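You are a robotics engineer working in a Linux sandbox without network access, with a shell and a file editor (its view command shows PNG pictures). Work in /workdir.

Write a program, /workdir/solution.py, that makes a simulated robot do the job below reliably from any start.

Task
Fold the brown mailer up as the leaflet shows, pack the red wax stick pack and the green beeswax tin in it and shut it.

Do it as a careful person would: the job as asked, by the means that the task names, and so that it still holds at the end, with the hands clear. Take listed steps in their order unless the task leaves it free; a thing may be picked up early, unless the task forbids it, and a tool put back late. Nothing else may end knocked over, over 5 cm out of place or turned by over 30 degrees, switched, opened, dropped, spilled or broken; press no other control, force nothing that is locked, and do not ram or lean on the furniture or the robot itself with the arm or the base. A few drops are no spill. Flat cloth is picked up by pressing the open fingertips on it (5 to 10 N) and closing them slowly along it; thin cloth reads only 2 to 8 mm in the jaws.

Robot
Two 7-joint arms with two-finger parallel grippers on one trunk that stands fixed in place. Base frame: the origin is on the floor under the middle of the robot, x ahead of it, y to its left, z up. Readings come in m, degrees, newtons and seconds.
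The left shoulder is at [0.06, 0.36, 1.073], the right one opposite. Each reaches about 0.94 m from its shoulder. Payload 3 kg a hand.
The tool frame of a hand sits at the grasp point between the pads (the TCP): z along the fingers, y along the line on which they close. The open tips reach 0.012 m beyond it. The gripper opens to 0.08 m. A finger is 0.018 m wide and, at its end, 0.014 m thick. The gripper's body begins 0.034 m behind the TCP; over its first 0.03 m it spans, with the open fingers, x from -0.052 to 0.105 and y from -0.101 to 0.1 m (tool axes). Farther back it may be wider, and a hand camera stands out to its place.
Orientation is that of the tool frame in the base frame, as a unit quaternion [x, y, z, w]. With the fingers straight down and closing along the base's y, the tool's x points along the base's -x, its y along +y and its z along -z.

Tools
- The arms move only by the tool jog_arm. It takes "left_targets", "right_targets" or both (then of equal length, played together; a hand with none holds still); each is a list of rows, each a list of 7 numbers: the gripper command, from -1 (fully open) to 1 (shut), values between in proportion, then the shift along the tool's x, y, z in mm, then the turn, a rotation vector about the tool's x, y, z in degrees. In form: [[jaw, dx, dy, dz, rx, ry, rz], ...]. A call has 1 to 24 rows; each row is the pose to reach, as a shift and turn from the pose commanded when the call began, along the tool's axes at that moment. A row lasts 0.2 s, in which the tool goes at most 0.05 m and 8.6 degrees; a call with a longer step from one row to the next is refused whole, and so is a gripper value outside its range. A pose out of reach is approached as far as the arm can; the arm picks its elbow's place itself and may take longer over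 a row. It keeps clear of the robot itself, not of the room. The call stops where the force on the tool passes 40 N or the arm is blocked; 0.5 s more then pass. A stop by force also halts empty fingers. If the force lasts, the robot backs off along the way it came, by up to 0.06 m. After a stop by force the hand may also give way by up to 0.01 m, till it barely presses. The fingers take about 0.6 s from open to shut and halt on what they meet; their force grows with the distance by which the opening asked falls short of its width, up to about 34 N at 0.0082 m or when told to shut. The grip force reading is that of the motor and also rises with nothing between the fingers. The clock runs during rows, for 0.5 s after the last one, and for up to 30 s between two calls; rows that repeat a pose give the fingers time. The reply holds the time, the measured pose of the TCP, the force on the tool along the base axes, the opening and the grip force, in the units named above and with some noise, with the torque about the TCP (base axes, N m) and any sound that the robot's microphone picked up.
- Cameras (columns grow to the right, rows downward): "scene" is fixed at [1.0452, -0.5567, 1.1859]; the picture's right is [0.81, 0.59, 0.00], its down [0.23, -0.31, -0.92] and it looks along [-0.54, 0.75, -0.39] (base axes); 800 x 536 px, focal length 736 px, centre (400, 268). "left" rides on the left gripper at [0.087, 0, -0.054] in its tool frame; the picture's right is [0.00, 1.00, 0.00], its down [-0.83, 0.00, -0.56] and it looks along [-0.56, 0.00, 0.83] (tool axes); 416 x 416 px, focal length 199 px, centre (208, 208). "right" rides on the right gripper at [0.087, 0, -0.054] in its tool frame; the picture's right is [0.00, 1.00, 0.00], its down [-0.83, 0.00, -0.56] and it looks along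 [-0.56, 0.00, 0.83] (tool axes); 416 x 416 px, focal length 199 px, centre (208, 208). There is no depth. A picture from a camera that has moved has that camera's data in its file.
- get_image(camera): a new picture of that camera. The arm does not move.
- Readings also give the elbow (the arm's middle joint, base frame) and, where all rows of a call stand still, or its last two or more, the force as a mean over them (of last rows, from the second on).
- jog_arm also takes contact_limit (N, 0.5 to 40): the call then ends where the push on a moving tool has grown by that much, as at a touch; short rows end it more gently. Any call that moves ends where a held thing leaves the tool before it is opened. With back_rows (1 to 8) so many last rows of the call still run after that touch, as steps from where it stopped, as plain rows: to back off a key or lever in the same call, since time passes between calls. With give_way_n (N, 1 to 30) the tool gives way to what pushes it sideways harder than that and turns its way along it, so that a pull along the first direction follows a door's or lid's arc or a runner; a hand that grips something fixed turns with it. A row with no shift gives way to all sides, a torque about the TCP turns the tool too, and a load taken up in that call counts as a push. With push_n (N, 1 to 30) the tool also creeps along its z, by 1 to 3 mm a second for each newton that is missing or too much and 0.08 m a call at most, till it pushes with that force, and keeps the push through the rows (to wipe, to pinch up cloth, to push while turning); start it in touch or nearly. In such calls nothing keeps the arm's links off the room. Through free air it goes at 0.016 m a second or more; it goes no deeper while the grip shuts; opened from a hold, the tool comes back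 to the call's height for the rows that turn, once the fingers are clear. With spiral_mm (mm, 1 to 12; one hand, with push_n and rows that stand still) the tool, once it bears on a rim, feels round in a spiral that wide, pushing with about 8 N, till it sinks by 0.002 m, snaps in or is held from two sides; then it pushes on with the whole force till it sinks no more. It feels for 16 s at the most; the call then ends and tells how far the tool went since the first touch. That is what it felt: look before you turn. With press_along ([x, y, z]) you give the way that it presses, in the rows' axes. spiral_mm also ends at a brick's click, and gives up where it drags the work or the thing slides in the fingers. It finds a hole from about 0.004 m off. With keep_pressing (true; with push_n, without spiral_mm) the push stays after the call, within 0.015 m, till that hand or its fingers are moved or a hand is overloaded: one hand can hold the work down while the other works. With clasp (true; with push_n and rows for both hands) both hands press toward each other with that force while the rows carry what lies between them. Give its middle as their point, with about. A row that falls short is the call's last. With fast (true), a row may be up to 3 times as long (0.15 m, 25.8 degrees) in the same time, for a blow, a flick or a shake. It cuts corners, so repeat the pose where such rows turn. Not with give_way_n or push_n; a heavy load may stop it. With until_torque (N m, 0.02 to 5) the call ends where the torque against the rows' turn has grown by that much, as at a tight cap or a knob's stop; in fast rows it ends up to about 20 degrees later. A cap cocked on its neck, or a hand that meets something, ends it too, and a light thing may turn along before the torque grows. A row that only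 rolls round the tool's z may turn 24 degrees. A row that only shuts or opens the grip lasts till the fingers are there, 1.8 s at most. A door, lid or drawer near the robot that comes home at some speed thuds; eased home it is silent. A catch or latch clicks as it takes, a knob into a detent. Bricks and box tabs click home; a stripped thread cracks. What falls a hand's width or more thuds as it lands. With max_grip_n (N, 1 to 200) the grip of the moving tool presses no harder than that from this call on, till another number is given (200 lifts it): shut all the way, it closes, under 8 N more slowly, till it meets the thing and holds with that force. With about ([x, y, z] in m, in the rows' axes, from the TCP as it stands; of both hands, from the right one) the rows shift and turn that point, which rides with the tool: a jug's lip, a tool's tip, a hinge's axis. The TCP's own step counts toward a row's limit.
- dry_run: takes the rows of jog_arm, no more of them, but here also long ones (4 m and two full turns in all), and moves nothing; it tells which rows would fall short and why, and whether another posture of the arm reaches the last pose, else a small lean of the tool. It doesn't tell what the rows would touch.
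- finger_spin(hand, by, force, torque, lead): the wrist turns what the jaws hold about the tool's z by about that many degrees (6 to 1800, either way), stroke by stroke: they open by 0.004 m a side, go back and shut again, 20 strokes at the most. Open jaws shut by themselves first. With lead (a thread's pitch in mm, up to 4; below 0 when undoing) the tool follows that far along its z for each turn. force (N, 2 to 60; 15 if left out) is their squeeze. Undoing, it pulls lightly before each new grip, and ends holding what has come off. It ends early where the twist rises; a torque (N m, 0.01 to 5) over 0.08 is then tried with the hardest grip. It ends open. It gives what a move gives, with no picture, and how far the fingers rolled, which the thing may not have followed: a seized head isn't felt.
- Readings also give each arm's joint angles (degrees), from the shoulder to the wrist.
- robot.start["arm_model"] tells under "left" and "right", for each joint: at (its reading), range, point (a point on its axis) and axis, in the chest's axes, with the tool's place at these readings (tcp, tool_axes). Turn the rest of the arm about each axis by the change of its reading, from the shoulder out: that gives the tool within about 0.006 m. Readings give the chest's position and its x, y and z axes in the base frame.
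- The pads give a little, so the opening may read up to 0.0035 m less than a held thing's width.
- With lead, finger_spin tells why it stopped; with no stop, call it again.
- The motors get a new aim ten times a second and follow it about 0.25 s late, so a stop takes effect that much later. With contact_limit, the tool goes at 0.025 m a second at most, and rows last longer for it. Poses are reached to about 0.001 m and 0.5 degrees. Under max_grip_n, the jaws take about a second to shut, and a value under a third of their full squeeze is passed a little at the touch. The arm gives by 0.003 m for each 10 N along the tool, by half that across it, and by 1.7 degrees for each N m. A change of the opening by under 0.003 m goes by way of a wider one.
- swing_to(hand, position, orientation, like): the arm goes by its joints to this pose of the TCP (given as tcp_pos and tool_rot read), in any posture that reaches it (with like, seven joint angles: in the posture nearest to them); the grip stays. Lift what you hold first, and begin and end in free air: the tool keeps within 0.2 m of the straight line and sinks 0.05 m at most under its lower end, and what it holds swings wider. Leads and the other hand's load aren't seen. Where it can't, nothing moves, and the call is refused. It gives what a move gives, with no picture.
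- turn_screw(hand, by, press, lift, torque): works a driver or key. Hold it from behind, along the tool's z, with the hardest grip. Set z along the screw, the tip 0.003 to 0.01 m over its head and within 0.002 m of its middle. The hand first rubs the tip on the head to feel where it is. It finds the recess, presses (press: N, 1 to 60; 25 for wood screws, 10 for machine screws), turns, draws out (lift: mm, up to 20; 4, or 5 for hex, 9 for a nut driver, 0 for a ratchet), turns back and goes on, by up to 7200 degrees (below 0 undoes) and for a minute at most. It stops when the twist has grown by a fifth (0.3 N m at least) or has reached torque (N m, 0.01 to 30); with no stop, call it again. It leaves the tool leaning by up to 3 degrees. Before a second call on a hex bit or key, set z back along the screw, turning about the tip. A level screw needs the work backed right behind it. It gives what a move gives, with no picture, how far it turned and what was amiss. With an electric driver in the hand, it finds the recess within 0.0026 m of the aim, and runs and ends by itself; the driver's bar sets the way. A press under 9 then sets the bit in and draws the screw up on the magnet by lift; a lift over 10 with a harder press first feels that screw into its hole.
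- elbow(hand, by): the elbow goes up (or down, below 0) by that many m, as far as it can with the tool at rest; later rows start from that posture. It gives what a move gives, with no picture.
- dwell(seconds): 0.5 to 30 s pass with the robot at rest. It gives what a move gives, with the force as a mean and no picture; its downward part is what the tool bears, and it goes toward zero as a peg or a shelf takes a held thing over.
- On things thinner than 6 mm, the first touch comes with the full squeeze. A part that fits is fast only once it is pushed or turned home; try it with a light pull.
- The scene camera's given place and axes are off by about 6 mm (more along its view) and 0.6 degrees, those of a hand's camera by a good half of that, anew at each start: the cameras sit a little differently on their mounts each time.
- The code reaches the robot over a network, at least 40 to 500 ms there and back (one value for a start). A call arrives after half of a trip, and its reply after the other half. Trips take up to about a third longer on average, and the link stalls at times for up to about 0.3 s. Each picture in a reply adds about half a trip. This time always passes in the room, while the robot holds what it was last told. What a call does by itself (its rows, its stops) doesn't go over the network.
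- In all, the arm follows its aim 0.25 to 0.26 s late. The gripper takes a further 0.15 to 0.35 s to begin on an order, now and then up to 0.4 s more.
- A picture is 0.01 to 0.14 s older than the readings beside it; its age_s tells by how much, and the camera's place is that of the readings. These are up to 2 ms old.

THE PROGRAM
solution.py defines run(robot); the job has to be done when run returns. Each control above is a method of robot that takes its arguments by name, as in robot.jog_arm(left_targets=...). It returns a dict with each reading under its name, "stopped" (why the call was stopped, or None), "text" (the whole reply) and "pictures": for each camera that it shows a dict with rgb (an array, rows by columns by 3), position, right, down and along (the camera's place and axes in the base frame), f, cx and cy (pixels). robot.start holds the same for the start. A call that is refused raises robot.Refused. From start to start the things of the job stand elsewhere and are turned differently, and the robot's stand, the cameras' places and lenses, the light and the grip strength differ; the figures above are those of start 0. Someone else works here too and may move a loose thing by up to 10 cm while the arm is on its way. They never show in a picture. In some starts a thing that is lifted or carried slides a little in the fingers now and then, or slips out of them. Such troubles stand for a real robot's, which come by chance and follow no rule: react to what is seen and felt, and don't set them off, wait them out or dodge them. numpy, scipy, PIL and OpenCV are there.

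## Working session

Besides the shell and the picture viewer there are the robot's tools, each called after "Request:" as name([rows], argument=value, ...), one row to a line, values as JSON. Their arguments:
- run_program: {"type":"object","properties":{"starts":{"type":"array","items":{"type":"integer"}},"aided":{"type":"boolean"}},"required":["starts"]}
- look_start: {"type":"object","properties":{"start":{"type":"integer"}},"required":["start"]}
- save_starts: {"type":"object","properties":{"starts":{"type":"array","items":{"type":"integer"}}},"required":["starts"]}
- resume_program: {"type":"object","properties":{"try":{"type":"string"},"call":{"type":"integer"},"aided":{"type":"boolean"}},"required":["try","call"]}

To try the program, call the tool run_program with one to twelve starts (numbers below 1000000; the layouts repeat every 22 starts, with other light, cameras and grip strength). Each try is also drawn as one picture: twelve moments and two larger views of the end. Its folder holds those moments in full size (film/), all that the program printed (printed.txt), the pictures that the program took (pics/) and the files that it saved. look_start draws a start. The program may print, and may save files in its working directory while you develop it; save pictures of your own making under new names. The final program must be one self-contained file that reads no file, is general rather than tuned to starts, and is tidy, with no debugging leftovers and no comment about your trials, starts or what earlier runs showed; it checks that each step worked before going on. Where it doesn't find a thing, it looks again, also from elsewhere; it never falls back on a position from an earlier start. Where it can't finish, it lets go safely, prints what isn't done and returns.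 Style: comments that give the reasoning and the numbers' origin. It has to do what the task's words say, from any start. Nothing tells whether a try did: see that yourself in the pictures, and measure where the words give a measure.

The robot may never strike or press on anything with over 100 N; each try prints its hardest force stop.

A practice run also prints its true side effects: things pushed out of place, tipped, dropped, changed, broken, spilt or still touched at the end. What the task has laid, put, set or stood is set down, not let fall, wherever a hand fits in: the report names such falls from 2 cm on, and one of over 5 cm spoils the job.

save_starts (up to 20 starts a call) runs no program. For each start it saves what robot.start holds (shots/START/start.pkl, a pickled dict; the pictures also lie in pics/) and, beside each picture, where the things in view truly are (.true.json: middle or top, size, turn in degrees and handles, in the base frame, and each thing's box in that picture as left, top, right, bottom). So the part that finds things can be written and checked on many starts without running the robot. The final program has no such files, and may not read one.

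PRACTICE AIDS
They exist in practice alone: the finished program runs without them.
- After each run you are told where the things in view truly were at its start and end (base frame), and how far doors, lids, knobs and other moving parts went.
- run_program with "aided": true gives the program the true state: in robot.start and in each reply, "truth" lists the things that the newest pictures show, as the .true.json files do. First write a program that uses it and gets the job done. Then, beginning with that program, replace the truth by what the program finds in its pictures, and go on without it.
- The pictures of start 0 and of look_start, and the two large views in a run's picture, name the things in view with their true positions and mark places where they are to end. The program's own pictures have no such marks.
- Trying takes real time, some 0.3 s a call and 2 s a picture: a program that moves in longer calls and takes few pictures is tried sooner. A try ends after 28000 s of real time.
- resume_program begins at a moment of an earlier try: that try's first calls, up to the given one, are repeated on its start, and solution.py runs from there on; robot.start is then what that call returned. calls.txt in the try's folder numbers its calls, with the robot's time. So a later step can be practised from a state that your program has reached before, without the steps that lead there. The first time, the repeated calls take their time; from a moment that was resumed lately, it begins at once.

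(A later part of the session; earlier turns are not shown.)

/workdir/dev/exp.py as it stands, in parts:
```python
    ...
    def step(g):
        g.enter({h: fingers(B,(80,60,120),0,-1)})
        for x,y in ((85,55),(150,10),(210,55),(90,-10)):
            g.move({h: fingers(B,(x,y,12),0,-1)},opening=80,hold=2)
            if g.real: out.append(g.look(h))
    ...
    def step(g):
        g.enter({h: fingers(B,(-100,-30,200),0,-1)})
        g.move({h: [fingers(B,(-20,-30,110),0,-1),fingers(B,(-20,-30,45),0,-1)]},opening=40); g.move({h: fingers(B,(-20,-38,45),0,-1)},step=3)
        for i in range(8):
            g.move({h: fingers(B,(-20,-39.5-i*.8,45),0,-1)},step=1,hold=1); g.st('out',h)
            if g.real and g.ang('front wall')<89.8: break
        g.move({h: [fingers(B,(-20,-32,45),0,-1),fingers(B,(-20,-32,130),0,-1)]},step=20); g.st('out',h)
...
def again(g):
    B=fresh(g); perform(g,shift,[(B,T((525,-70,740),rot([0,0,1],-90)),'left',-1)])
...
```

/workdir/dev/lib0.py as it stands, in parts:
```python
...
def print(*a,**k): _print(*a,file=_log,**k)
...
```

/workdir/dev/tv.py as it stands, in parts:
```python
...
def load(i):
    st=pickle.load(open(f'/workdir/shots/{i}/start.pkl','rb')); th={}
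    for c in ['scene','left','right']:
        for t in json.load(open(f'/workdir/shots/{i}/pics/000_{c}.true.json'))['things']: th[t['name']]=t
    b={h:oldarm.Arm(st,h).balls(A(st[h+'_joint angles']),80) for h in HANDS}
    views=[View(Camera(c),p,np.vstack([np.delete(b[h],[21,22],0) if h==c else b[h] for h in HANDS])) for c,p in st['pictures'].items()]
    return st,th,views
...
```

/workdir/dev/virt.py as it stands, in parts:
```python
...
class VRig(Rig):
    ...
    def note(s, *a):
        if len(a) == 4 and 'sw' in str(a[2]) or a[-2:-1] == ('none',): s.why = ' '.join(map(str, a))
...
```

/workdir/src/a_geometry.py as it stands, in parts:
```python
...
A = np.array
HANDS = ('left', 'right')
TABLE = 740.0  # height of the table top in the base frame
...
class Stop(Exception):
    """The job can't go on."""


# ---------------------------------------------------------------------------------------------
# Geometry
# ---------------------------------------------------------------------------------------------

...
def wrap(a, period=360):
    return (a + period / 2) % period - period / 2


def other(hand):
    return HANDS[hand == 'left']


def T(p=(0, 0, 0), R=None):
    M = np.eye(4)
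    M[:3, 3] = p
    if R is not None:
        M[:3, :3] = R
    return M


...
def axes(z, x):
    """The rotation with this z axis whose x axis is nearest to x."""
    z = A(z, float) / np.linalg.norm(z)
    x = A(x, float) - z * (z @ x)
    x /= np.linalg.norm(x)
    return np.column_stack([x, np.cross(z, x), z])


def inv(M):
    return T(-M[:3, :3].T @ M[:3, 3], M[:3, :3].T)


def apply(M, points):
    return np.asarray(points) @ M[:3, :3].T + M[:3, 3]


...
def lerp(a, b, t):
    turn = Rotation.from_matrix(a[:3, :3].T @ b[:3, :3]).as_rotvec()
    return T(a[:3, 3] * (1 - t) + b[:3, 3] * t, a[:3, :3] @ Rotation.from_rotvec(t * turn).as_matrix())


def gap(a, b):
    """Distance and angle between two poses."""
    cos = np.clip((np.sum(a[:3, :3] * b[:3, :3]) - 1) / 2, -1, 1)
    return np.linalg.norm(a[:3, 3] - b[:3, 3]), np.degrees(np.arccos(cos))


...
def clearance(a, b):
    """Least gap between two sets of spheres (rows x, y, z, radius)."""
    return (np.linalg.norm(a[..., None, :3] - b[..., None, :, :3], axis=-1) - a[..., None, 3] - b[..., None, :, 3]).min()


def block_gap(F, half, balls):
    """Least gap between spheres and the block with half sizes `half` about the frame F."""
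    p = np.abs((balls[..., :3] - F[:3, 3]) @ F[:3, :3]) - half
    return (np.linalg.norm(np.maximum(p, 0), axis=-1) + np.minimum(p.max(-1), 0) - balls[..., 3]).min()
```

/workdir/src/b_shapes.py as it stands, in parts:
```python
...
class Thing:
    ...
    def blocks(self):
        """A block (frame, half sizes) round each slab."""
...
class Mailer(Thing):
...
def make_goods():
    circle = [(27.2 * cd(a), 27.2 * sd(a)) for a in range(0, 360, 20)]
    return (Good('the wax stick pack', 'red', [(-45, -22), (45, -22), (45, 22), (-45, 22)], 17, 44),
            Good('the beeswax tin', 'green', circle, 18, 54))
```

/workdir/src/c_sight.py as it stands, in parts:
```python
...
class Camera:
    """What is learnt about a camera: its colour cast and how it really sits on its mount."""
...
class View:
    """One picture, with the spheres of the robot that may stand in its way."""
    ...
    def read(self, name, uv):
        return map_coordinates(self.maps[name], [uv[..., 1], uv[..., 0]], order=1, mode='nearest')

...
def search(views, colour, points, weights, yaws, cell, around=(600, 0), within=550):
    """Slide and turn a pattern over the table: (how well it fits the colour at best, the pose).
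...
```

View /workdir/pics/v.png

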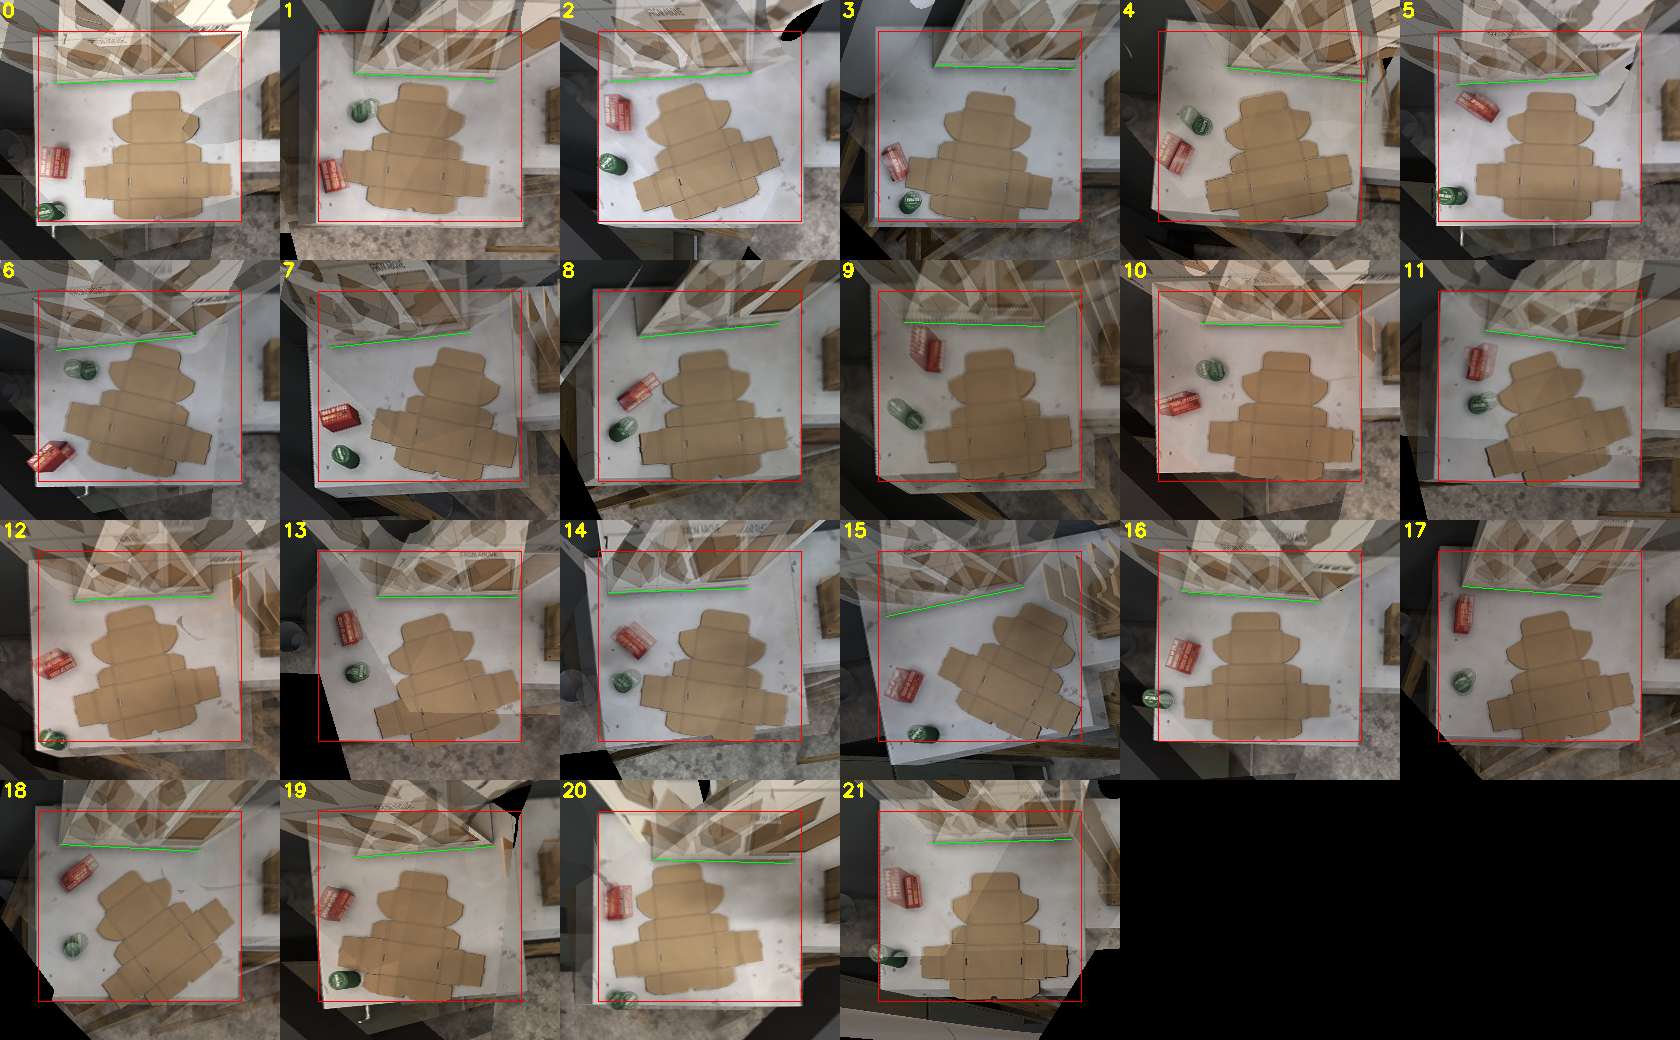

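```bash
cd /workdir/src; python3 - <<'E'
s=open('a_geometry.py').read()
i=s.index('def block_gap(')
s=s[:i]+'''def block_gap(blocks, balls):
    """Least gap between spheres and blocks; a block is a frame and its half sizes."""
    if not blocks:
        return np.inf
    F, half = map(A, zip(*blocks))
    balls = balls.reshape(-1, 4)
    p = np.abs((balls[:, :3] - F[:, None, :3, 3]) @ F[:, :3, :3]) - half[:, None]
    return (np.linalg.norm(np.maximum(p, 0), axis=-1) + np.minimum(p.max(-1), 0) - balls[:, 3]).min()


def carried(M, balls):
    return np.concatenate([apply(M, balls[..., :3]), balls[..., 3:]], -1)
'''
s=s.replace('''    """The job can't go on."""
''','''    """The job can't go on."""


class Amiss(Exception):
    """A step didn't go as planned; after a look it may be tried again."""
''')
open('a_geometry.py','w').write(s)
E
cat > d_robot.py <<'E'
from c_sight import *  #DEV


# ---------------------------------------------------------------------------------------------
# The robot
# ---------------------------------------------------------------------------------------------

TIP = T((0, 0, 12))  # the fingertips' end, from the TCP
DOWN = A([0., 0., -1.])
# Rows of Arm.balls: 6 fingers, 14 gripper body, then its box, camera, stalk and grip, the wrist, the links.
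FINGERS, OWN_CAMERA, LINKS = 6, [21, 22], 23


def hand_balls(opening, side):
    """Spheres that cover a hand and its wrist, in the frame of its fingertips."""
    balls = [(0, s * (opening / 2 + y), -d, r) for s in (-1, 1) for y, d, r in ((7, 9, 9), (9, 23, 10), (13, 37, 13))]
    balls += [(0, y, -d, r) for y in np.linspace(-77, 77, 7) for d, r in ((68, 23), (96, 28))]
    balls += [(-36, 0, -76, 22), (88, 0, -82, 22), (55, 0, -100, 16), (0, 68 * side, -145, 24)]
    balls += [(0, 0, -d, 46) for d in (150, 185, 220, 256)]
    return A(balls, float)


class Arm:
    """Kinematics of one arm, from the model that the robot gives at the start."""

    def __init__(self, start, hand):
        model = start['arm_model'][hand]
        chest = T(A(start['chest position']) * 1000, A(start['chest axes']).T)
        self.side = 1 if hand == 'left' else -1
        self.at, self.range = A(model['at']), A(model['range'])
        self.axis = A(model['axis']) @ chest[:3, :3].T
        self.axis /= np.linalg.norm(self.axis, axis=1, keepdims=True)
        self.point = apply(chest, A(model['point']) * 1000)
        self.tool = chest @ T(A(model['tcp']) * 1000, axes(model['tool_axes'][2], model['tool_axes'][0])) @ TIP
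        self.skew = A([np.cross(np.eye(3), a) for a in self.axis])

    def forward(self, q):
        """The hand's pose, and each joint's axis and a point on it."""
        d = np.radians(q - self.at)[:, None, None]
        F = np.tile(np.eye(4), (7, 1, 1))
        F[:, :3, :3] += np.sin(d) * self.skew + (1 - np.cos(d)) * (self.skew @ self.skew)
        F[:, :3, 3] = self.point - (F[:, :3, :3] @ self.point[..., None])[..., 0]
        for i in range(1, 7):
            F[i] = F[i - 1] @ F[i]
        R = F[:, :3, :3]
        return F[6] @ self.tool, (R @ self.axis[..., None])[..., 0], (R @ self.point[..., None])[..., 0] + F[:, :3, 3]

    def inverse(self, q, goal):
        """The joints near q that reach goal, and the miss in mm (a radian counts as 300)."""
        for _ in range(8):
            M, axis, point = self.forward(q)
            D = goal[:3, :3] @ M[:3, :3].T
            miss = np.concatenate([(goal[:3, 3] - M[:3, 3]) / 1000, .15 * (D - D.T)[[2, 0, 1], [1, 2, 0]]])
            if np.abs(miss).max() < 3e-4:
                break
            r = (M[:3, 3] - point) / 1000
            J = np.hstack([axis[:, [1, 2, 0]] * r[:, [2, 0, 1]] - axis[:, [2, 0, 1]] * r[:, [1, 2, 0]], .3 * axis]).T
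            dq = np.degrees(J.T @ np.linalg.solve(J @ J.T + 1e-4 * np.eye(6), miss))
            q = np.clip(q + dq / max(1, np.abs(dq).max() / 15), *self.range.T)
        return q, np.linalg.norm(miss) * 1000

    def follow(self, q, goal):
        """The joints after a straight move to goal, and the worst miss on the way."""
        M, worst = self.forward(q)[0], 0
        n = int(max(gap(M, goal) / A([50, 12]))) + 1
        for k in range(n):
            q, miss = self.inverse(q, lerp(M, goal, (k + 1) / n))
            worst = max(worst, miss)
        return q, worst

    def elbow_out(self, q):
        """How far the elbow is swung outward about the line from the shoulder to the wrist."""
        point = self.forward(q)[2]
        frame = axes(point[4] - point[0], (0, 0, 1))
        top, beside, _ = (point[3] - point[0]) @ frame
        return np.degrees(np.arctan2(-self.side * beside, top))

    def swivel(self, q, by):
        """The joints for the same hand pose with the elbow swung outward by so many degrees."""
        goal, n = self.forward(q)[0], int(np.ceil(abs(by) / 4))
        for _ in range(n):
            M, axis, point = self.forward(q)
            idle = np.linalg.svd(np.hstack([np.cross(axis, M[:3, 3] - point) / 1000, axis]).T)[2][-1]
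            line = (point[4] - point[0]) / np.linalg.norm(point[4] - point[0])
            way = -self.side * np.cross(line, point[3] - point[0])
            rate = np.cross(axis[:3], point[3] - point[:3]).T @ idle[:3] @ way / (way @ way)
            q, _ = self.inverse(np.clip(q + np.clip(idle / rate * by / n, -12, 12), *self.range.T), goal)
        return q

    def postures(self, goal):
        """Joint sets that reach goal, with the elbow swung outward by 10 to 85 degrees."""
        first = A([-25., 40, 55, 115, -30, 65, -45])  # hand down over the table, far from all limits
        first, _ = self.follow(first, T(goal[:3, 3], axes(goal[:3, 2], self.forward(first)[0][:3, 0])))
        first[6] = -45
        found = []
        for swings in ((40, 55, 70, 85), (25, 10)):
            q = first
            for swing in swings:
                q = self.swivel(q, swing - self.elbow_out(q))
                x, y, _ = goal[:3, 0] @ self.forward(q)[0][:3, :3]
                p = q.copy()
                p[6] = wrap(q[6] - self.side * np.degrees(np.arctan2(y, x)) + 45) - 45
                flipped = p * (1, -1, 1, 1, 1, 1, 1) - 180 * np.sign(p) * (1, 0, 1, 0, 0, 0, 0)
                tried = [self.inverse(p, goal) for p in (p, flipped) if self.margin(p) > 3]
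                found += [p for p, miss in tried if miss < 1]
        return found

    def margin(self, q):
        return np.minimum(q - self.range[:, 0], self.range[:, 1] - q).min()

    def balls(self, q, opening):
        """Spheres that cover the arm from the elbow on."""
        M, axis, point = self.forward(q)
        wrist, fork = point[4], -self.side * axis[5]
        along = axis[4] * np.sign(axis[4] @ (wrist - point[3]))
        shape = A([(0, 0, 52), (40, 0, 52), (80, 0, 50), (85, 60, 40), (70, 120, 40), (30, 180, 52), (0, 240, 60), (0, 310, 60)])
        links = np.c_[wrist + shape[:, :1] * fork - shape[:, 1:2] * along, shape[:, 2]]
        ends = [(*(wrist + apply(M, (0, 0, -219))) / 2, 50), (*point[3], 75)]
        return np.vstack([carried(M, hand_balls(opening, self.side)), links, ends])


class Rig:
    """The robot, moved by poses in the base frame, and what it knows of its surroundings."""
    real = True

    def __init__(self, robot):
        self.robot, self.last = robot, dict(robot.start)
        self.arms = {h: Arm(robot.start, h) for h in HANDS}
        self.cameras = {name: Camera(name) for name in ('scene', *HANDS)}
        self.cmd = {h: self.pose(h) for h in HANDS}
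        self.open = {h: 80 for h in HANDS}
        self.box, self.goods = Mailer('the mailer'), make_goods()
        self.held = None    # the good that a hand carries
        self.table = None   # pose of the table top's middle
        self.fixed = []     # blocks round the leaflet and the furniture
        self.postures = {}  # the joints in which the coming step begins
        self.arrived = None  # called once the hands are there
        self.clicks = 0

    def take(self, reply):
        self.last = {k: v for k, v in self.last.items() if 'mean' not in k} | reply
        self.clicks += bool(re.search('heard:.*click', reply['text']))
        return reply

    def pose(self, h):
        return T(A(self.last[h + '_tcp_pos']) * 1000, Rotation.from_quat(self.last[h + '_tool_rot']).as_matrix()) @ TIP

    def joints(self, h):
        return A(self.last[h + '_joint angles'])

    def width(self, h):
        return self.last[h + '_gripper_width'] * 1000

    def force(self, h):
        return A(self.last.get(h + '_mean force', self.last[h + '_ft_force']))

    def balls(self, h):
        return self.arms[h].balls(self.joints(h), self.width(h))

    def dwell(self, seconds):
        self.take(self.robot.dwell(seconds=seconds))

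    def view(self, name, picture=None):
        picture = picture or self.take(self.robot.get_image(camera=name))['pictures'][name]
        balls = [np.delete(self.balls(h), OWN_CAMERA if h == name else [], 0) for h in HANDS]
        return View(self.cameras[name], picture, np.vstack(balls))

    def jog(self, rows, **options):
        """One call of jog_arm through these poses; gives why it stopped early, if it did."""
        for h, poses in rows.items():
            jaw = float(np.clip(1 - self.open[h] / 40, -1, 1))
            steps = [TIP @ inv(self.cmd[h]) @ M @ inv(TIP) for M in poses]
            options[h + '_targets'] = [[jaw, *D[:3, 3].tolist(), *Rotation.from_matrix(D[:3, :3]).as_rotvec(degrees=True).tolist()]
                                       for D in steps]
        stopped = self.take(self.robot.jog_arm(**options))['stopped']
        self.cmd.update({h: poses[-1] for h, poses in rows.items()})
        if stopped:
            # After a stop the robot counts from where the hands really are.
            both = 'passed its limit' in stopped or 'left the tool' in stopped
            self.cmd.update({h: self.pose(h) for h in (HANDS if both else rows)})
        for h in rows:
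            if (gap(self.cmd[h], self.pose(h)) > A([14, 5])).any():  # more than 40 N would bend the arm
                self.cmd[h], stopped = self.pose(h), 'the arm fell short'
        return stopped

    def move(self, paths, step=40, turn=8, opening=None, hold=0, **options):
        """Take each hand through its poses, at most step mm and turn degrees a row, then hold some rows."""
        rows = rows_of(self, paths, opening, step, turn)
        rows += [rows[-1]] * hold
        done = jolts = 0
        while done < len(rows):
            left = len(rows) - done
            batch, before = rows[done:done + (left if left <= 24 else min(24, left - 4))], dict(self.cmd)
            stopped = self.jog({h: [row[h] for row in batch] for h in paths}, **options)
            if not stopped:
                done += len(batch)
                continue
            row = re.search(r'row (\d+)', stopped)
            good = int(row[1]) - 1 if row else len(batch) - 1
            done += good
            if 'passed its limit' in stopped:
                # A brief jolt, as when a finger sticks and slips, lifts both hands: bring them back gently.
                jolts += 2 if any(h + ' hand' in stopped for h in paths) else 1
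                before.update(batch[good - 1] if good else {})
                n = min(24, int(max(gap(self.cmd[h], before[h])[0] for h in HANDS) / 1.5) + 2)
                if jolts > 3 or self.jog({h: [lerp(self.cmd[h], before[h], (k + 1) / n) for k in range(n)] for h in HANDS}):
                    raise Amiss('a hand met something')
            elif 'left the tool' in stopped and self.held is None and jolts < 6:
                jolts += 1  # card that was leaning on a finger has come off it
            else:
                raise Amiss(stopped)

    def nudge(self, h, shift, **options):
        self.move({h: T(shift) @ self.cmd[h]}, **options)

    def settle(self, h, goal):
        """Go to goal with the height true to 0.5 mm, which friction in the joints doesn't give at once."""
        self.move({h: goal}, step=1, hold=1)
        for _ in range(3):
            high = self.pose(h)[2, 3] - goal[2, 3]
            if abs(high) < .5:
                break
            self.nudge(h, .8 * high * DOWN, step=.7, hold=1)

    def press(self, h, newtons, way=DOWN, rate=3.5, most=5, step=.7, travel=13):
        """Creep along way until the hand pushes with that force; rate is the stiffness in N/mm."""
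        gone = 0
        for _ in range(7):
            lack = newtons + self.force(h) @ way
            if lack < .15 * newtons:
                return
            if gone > travel:
                break
            gone += min(lack / rate, most)
            self.nudge(h, way * min(lack / rate, most), step=step, hold=2)
        if lack > .5 * newtons:
            raise Amiss('there was nothing to press on')

    def room(self, balls):
        """Gap to the table top, the leaflet and the furniture."""
        return min((balls[..., 2] - balls[..., 3]).min() - TABLE, block_gap(self.fixed, balls))

    def route(self, h, goal, q_goal, others):
        """The lowest way up, across and down that is clear.

        Gives its clearance, the poses above its start and its goal, and the joints at the latter."""
        arm = self.arms[h]
        things = [b for t in (self.box, *self.goods) if t is not self.held for b in t.blocks()]

        def clear(qs):
            balls = A([arm.balls(q, self.open[h]) for q in qs])
            return min(self.room(balls), block_gap(things, balls), clearance(balls, others))

        def ladder(q, M):
            rungs, least = [(0, q, M)], min(clear([q]), 30)
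            for k, z in enumerate((70, 140, 210, 280)):
                for back in (0, 60):
                    above = T((-back * (k + 1) / 2, 0, z)) @ M
                    p, miss = arm.follow(q, above)
                    if miss < 1 and arm.margin(p) > 3 and clear(np.linspace(q, p, 5)[1:]) > least - 3:
                        rungs.append((z + back, p, above))
                        break
            return rungs

        best = -np.inf,
        ways = itertools.product(ladder(self.joints(h), self.cmd[h]), ladder(q_goal, goal))
        for a, b in sorted(ways, key=lambda way: way[0][0] + way[1][0]):
            least = clear(np.linspace(a[1], b[1], 15))
            if least > best[0] + 2:
                best = least, a[2], b[2], b[1]
            if least > 35:
                break
        return best

    def enter(self, poses):
        """Bring the hands, one after the other, to where a step begins."""
        moving = [h for h in poses if np.abs(self.postures[h] - self.joints(h)).max() > 1]
        plans = []
        for order in itertools.permutations(moving):
            at, routes = {h: self.balls(h) for h in HANDS}, []
            for h in order:
                routes.append((h, *self.route(h, poses[h], self.postures[h], at[other(h)])))
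                at[h] = self.arms[h].balls(self.postures[h], self.open[h])
            plans.append(routes)
        routes = max(plans, key=lambda p: min([r[1] for r in p], default=0))
        self.note('  routes', [(h, round(d), round(a[2, 3] - self.cmd[h][2, 3]), round(b[2, 3] - poses[h][2, 3])) for h, d, a, b, q in routes])  #DEV
        if any(r[1] < 0 for r in routes):
            raise Blocked('the way there is not free')
        for h, _, start, end, q in routes:
            if start is not self.cmd[h]:
                self.move({h: start})
            self.take(self.robot.swing_to(hand=h, position=(apply(end, -TIP[:3, 3]) / 1000).tolist(), like=q.tolist(),
                                          orientation=Rotation.from_matrix(end[:3, :3]).as_quat().tolist()))
            self.cmd[h] = end if max(gap(end, self.pose(h))) < 5 else self.pose(h)
            if self.cmd[h] is not poses[h]:
                self.move({h: poses[h]})
        if self.arrived:
            self.arrived()


class Blocked(Amiss):
    """The arms can't get from where they are to where the step begins."""


def rows_of(g, paths, opening, step, turn):
    """Cut the hands' paths into rows that they go through together, and note the opening asked."""
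    paths = {h: [path] if isinstance(path, np.ndarray) else path for h, path in paths.items()}
    if opening is not None:
        g.open.update(opening if isinstance(opening, dict) else dict.fromkeys(paths, opening))
    at, rows = g.cmd, []
    for i in range(max(map(len, paths.values()))):
        to = {h: path[min(i, len(path) - 1)] for h, path in paths.items()}
        n = max(1, int(np.ceil(max(max(gap(at[h], to[h]) / A([step, turn])) for h in to) - 1e-6)))
        rows += [{h: lerp(at[h], to[h], (k + 1) / n) for h in to} for k in range(n)]
        at = to
    return rows


# ---------------------------------------------------------------------------------------------
# Rehearsal: every step is first run without the robot, to choose hands, postures and the place
# ---------------------------------------------------------------------------------------------

class Ghost:
    """Stands in for the Rig in a step, and only notes where the hands go and where they press down."""
    real = False

    def __init__(self, g, step, *args):
        self.cmd, self.open = dict(g.cmd), dict(g.open)
        self.first, self.track, self.pressed = {}, [], []
        step(self, *args)

    def enter(self, poses):
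        self.first = poses
        self.cmd.update(poses)
        self.track.append((dict(self.cmd), dict(self.open)))

    def move(self, paths, opening=None, **_):
        for row in rows_of(self, paths, opening, 50, 15):
            self.cmd.update(row)
            if max(max(gap(row[h], self.track[-1][0][h]) / A([15, 5])) for h in row) > 1 or self.open != self.track[-1][1]:
                self.track.append((dict(self.cmd), dict(self.open)))

    def settle(self, h, goal):
        self.move({h: goal})

    def press(self, h, newtons, way=DOWN, **_):
        if way is DOWN:
            self.pressed += [apply(self.cmd[h], (0, s * (self.open[h] / 2 + 7), 0)) for s in (-1, 1)]

    def nudge(self, *_, **__):
        pass

    def dwell(self, seconds):
        pass

    def st(self, *_):  #DEV
        pass  #DEV

    def swept(self):
        """Spheres that cover all that the hands pass through."""
        balls = np.vstack([carried(cmd[h], hand_balls(opening[h], 1 if h == 'left' else -1))
                           for cmd, opening in self.track for h in self.first])
        return balls[np.unique(np.round(balls / (8, 8, 8, 1)), axis=0, return_index=True)[1]]


def tracks(g, h, ghost):
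    """For each posture in which the hand can begin a step: its margin, its joints, its spheres throughout.

    The margin is the least of: twice the degrees left to a joint's limit, the degrees by which the
    fastest joint stays under 70 between two poses, and the mm between the links and the room."""
    arm = g.arms[h]
    if h not in ghost.first:
        return [(50, g.joints(h), g.balls(h)[None])]
    near, miss = arm.follow(g.joints(h), ghost.first[h])
    found = []
    for first in [near] * int(miss < 1 and gap(g.cmd[h], ghost.first[h])[1] < 50) + arm.postures(ghost.first[h]):
        q, at, margin, balls = first, None, 50, []
        for cmd, opening in ghost.track:
            if cmd[h] is not at:
                at, before = cmd[h], q
                q, miss = arm.inverse(q, at)
                margin = min(margin, 2 * arm.margin(q) - 4 - miss, 70 - np.abs(q - before).max())
                now = arm.balls(q, opening[h])
            if margin < -15:
                break
            balls.append(now)
        else:
            found.append((min(margin, g.room(A(balls)[:, LINKS:]) - 5), first, A(balls)))
    return found


def plan(g, ghost):
    """The best postures for a rehearsed step: (their least margin, the joints of each arm)."""
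    best = -np.inf, -99, None
    for left, right in itertools.product(*(sorted(tracks(g, h, ghost), key=lambda t: -t[0])[:5] for h in HANDS)):
        apart = min(clearance(left[2][:, LINKS:], right[2]), clearance(left[2], right[2][:, LINKS:])) - 10
        margins, joints = (left[0], right[0], apart), dict(zip(HANDS, (left[1], right[1])))
        effort = sum(np.abs(q - g.joints(h))[:3].max() / 60 + abs(g.arms[h].elbow_out(q) - 35) / 20 for h, q in joints.items())
        merit = min(*margins, 25) + np.minimum(margins, 40).sum() / 10 - effort
        if merit > best[0]:
            best = merit, min(margins), joints
            g.why = np.round(margins)  #DEV
    return best[1:]
E
cat > /tmp/t.py <<'E'
import sys; sys.path[:0]=['/workdir/src','/workdir/dev']
import pickle, d_robot as n, arm as o, numpy as np
st=pickle.load(open('/workdir/dev/model.pkl','rb'))
for h in n.HANDS:
    a,b=n.Arm(st,h),o.Arm(st,h); q=np.array([-25., 40, 55, 115, -30, 65, -45]); M=a.forward(q+10)[0]
    print(a.elbow_out(q),b.swing(q),np.abs(a.balls(q,30)-b.balls(q,30)).max(),np.abs(np.array(a.postures(M))-np.array(b.postures(M))).max())
E
python3 /tmp/t.py; python3 --version
```

```text
31.774229441095773 31.774229441095773 1.1368683772161603e-13 2.5579538487363607e-13
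31.762995005638572 31.762995005638576 1.1368683772161603e-13 1.2789769243681803e-13
Python 3.13.15
```

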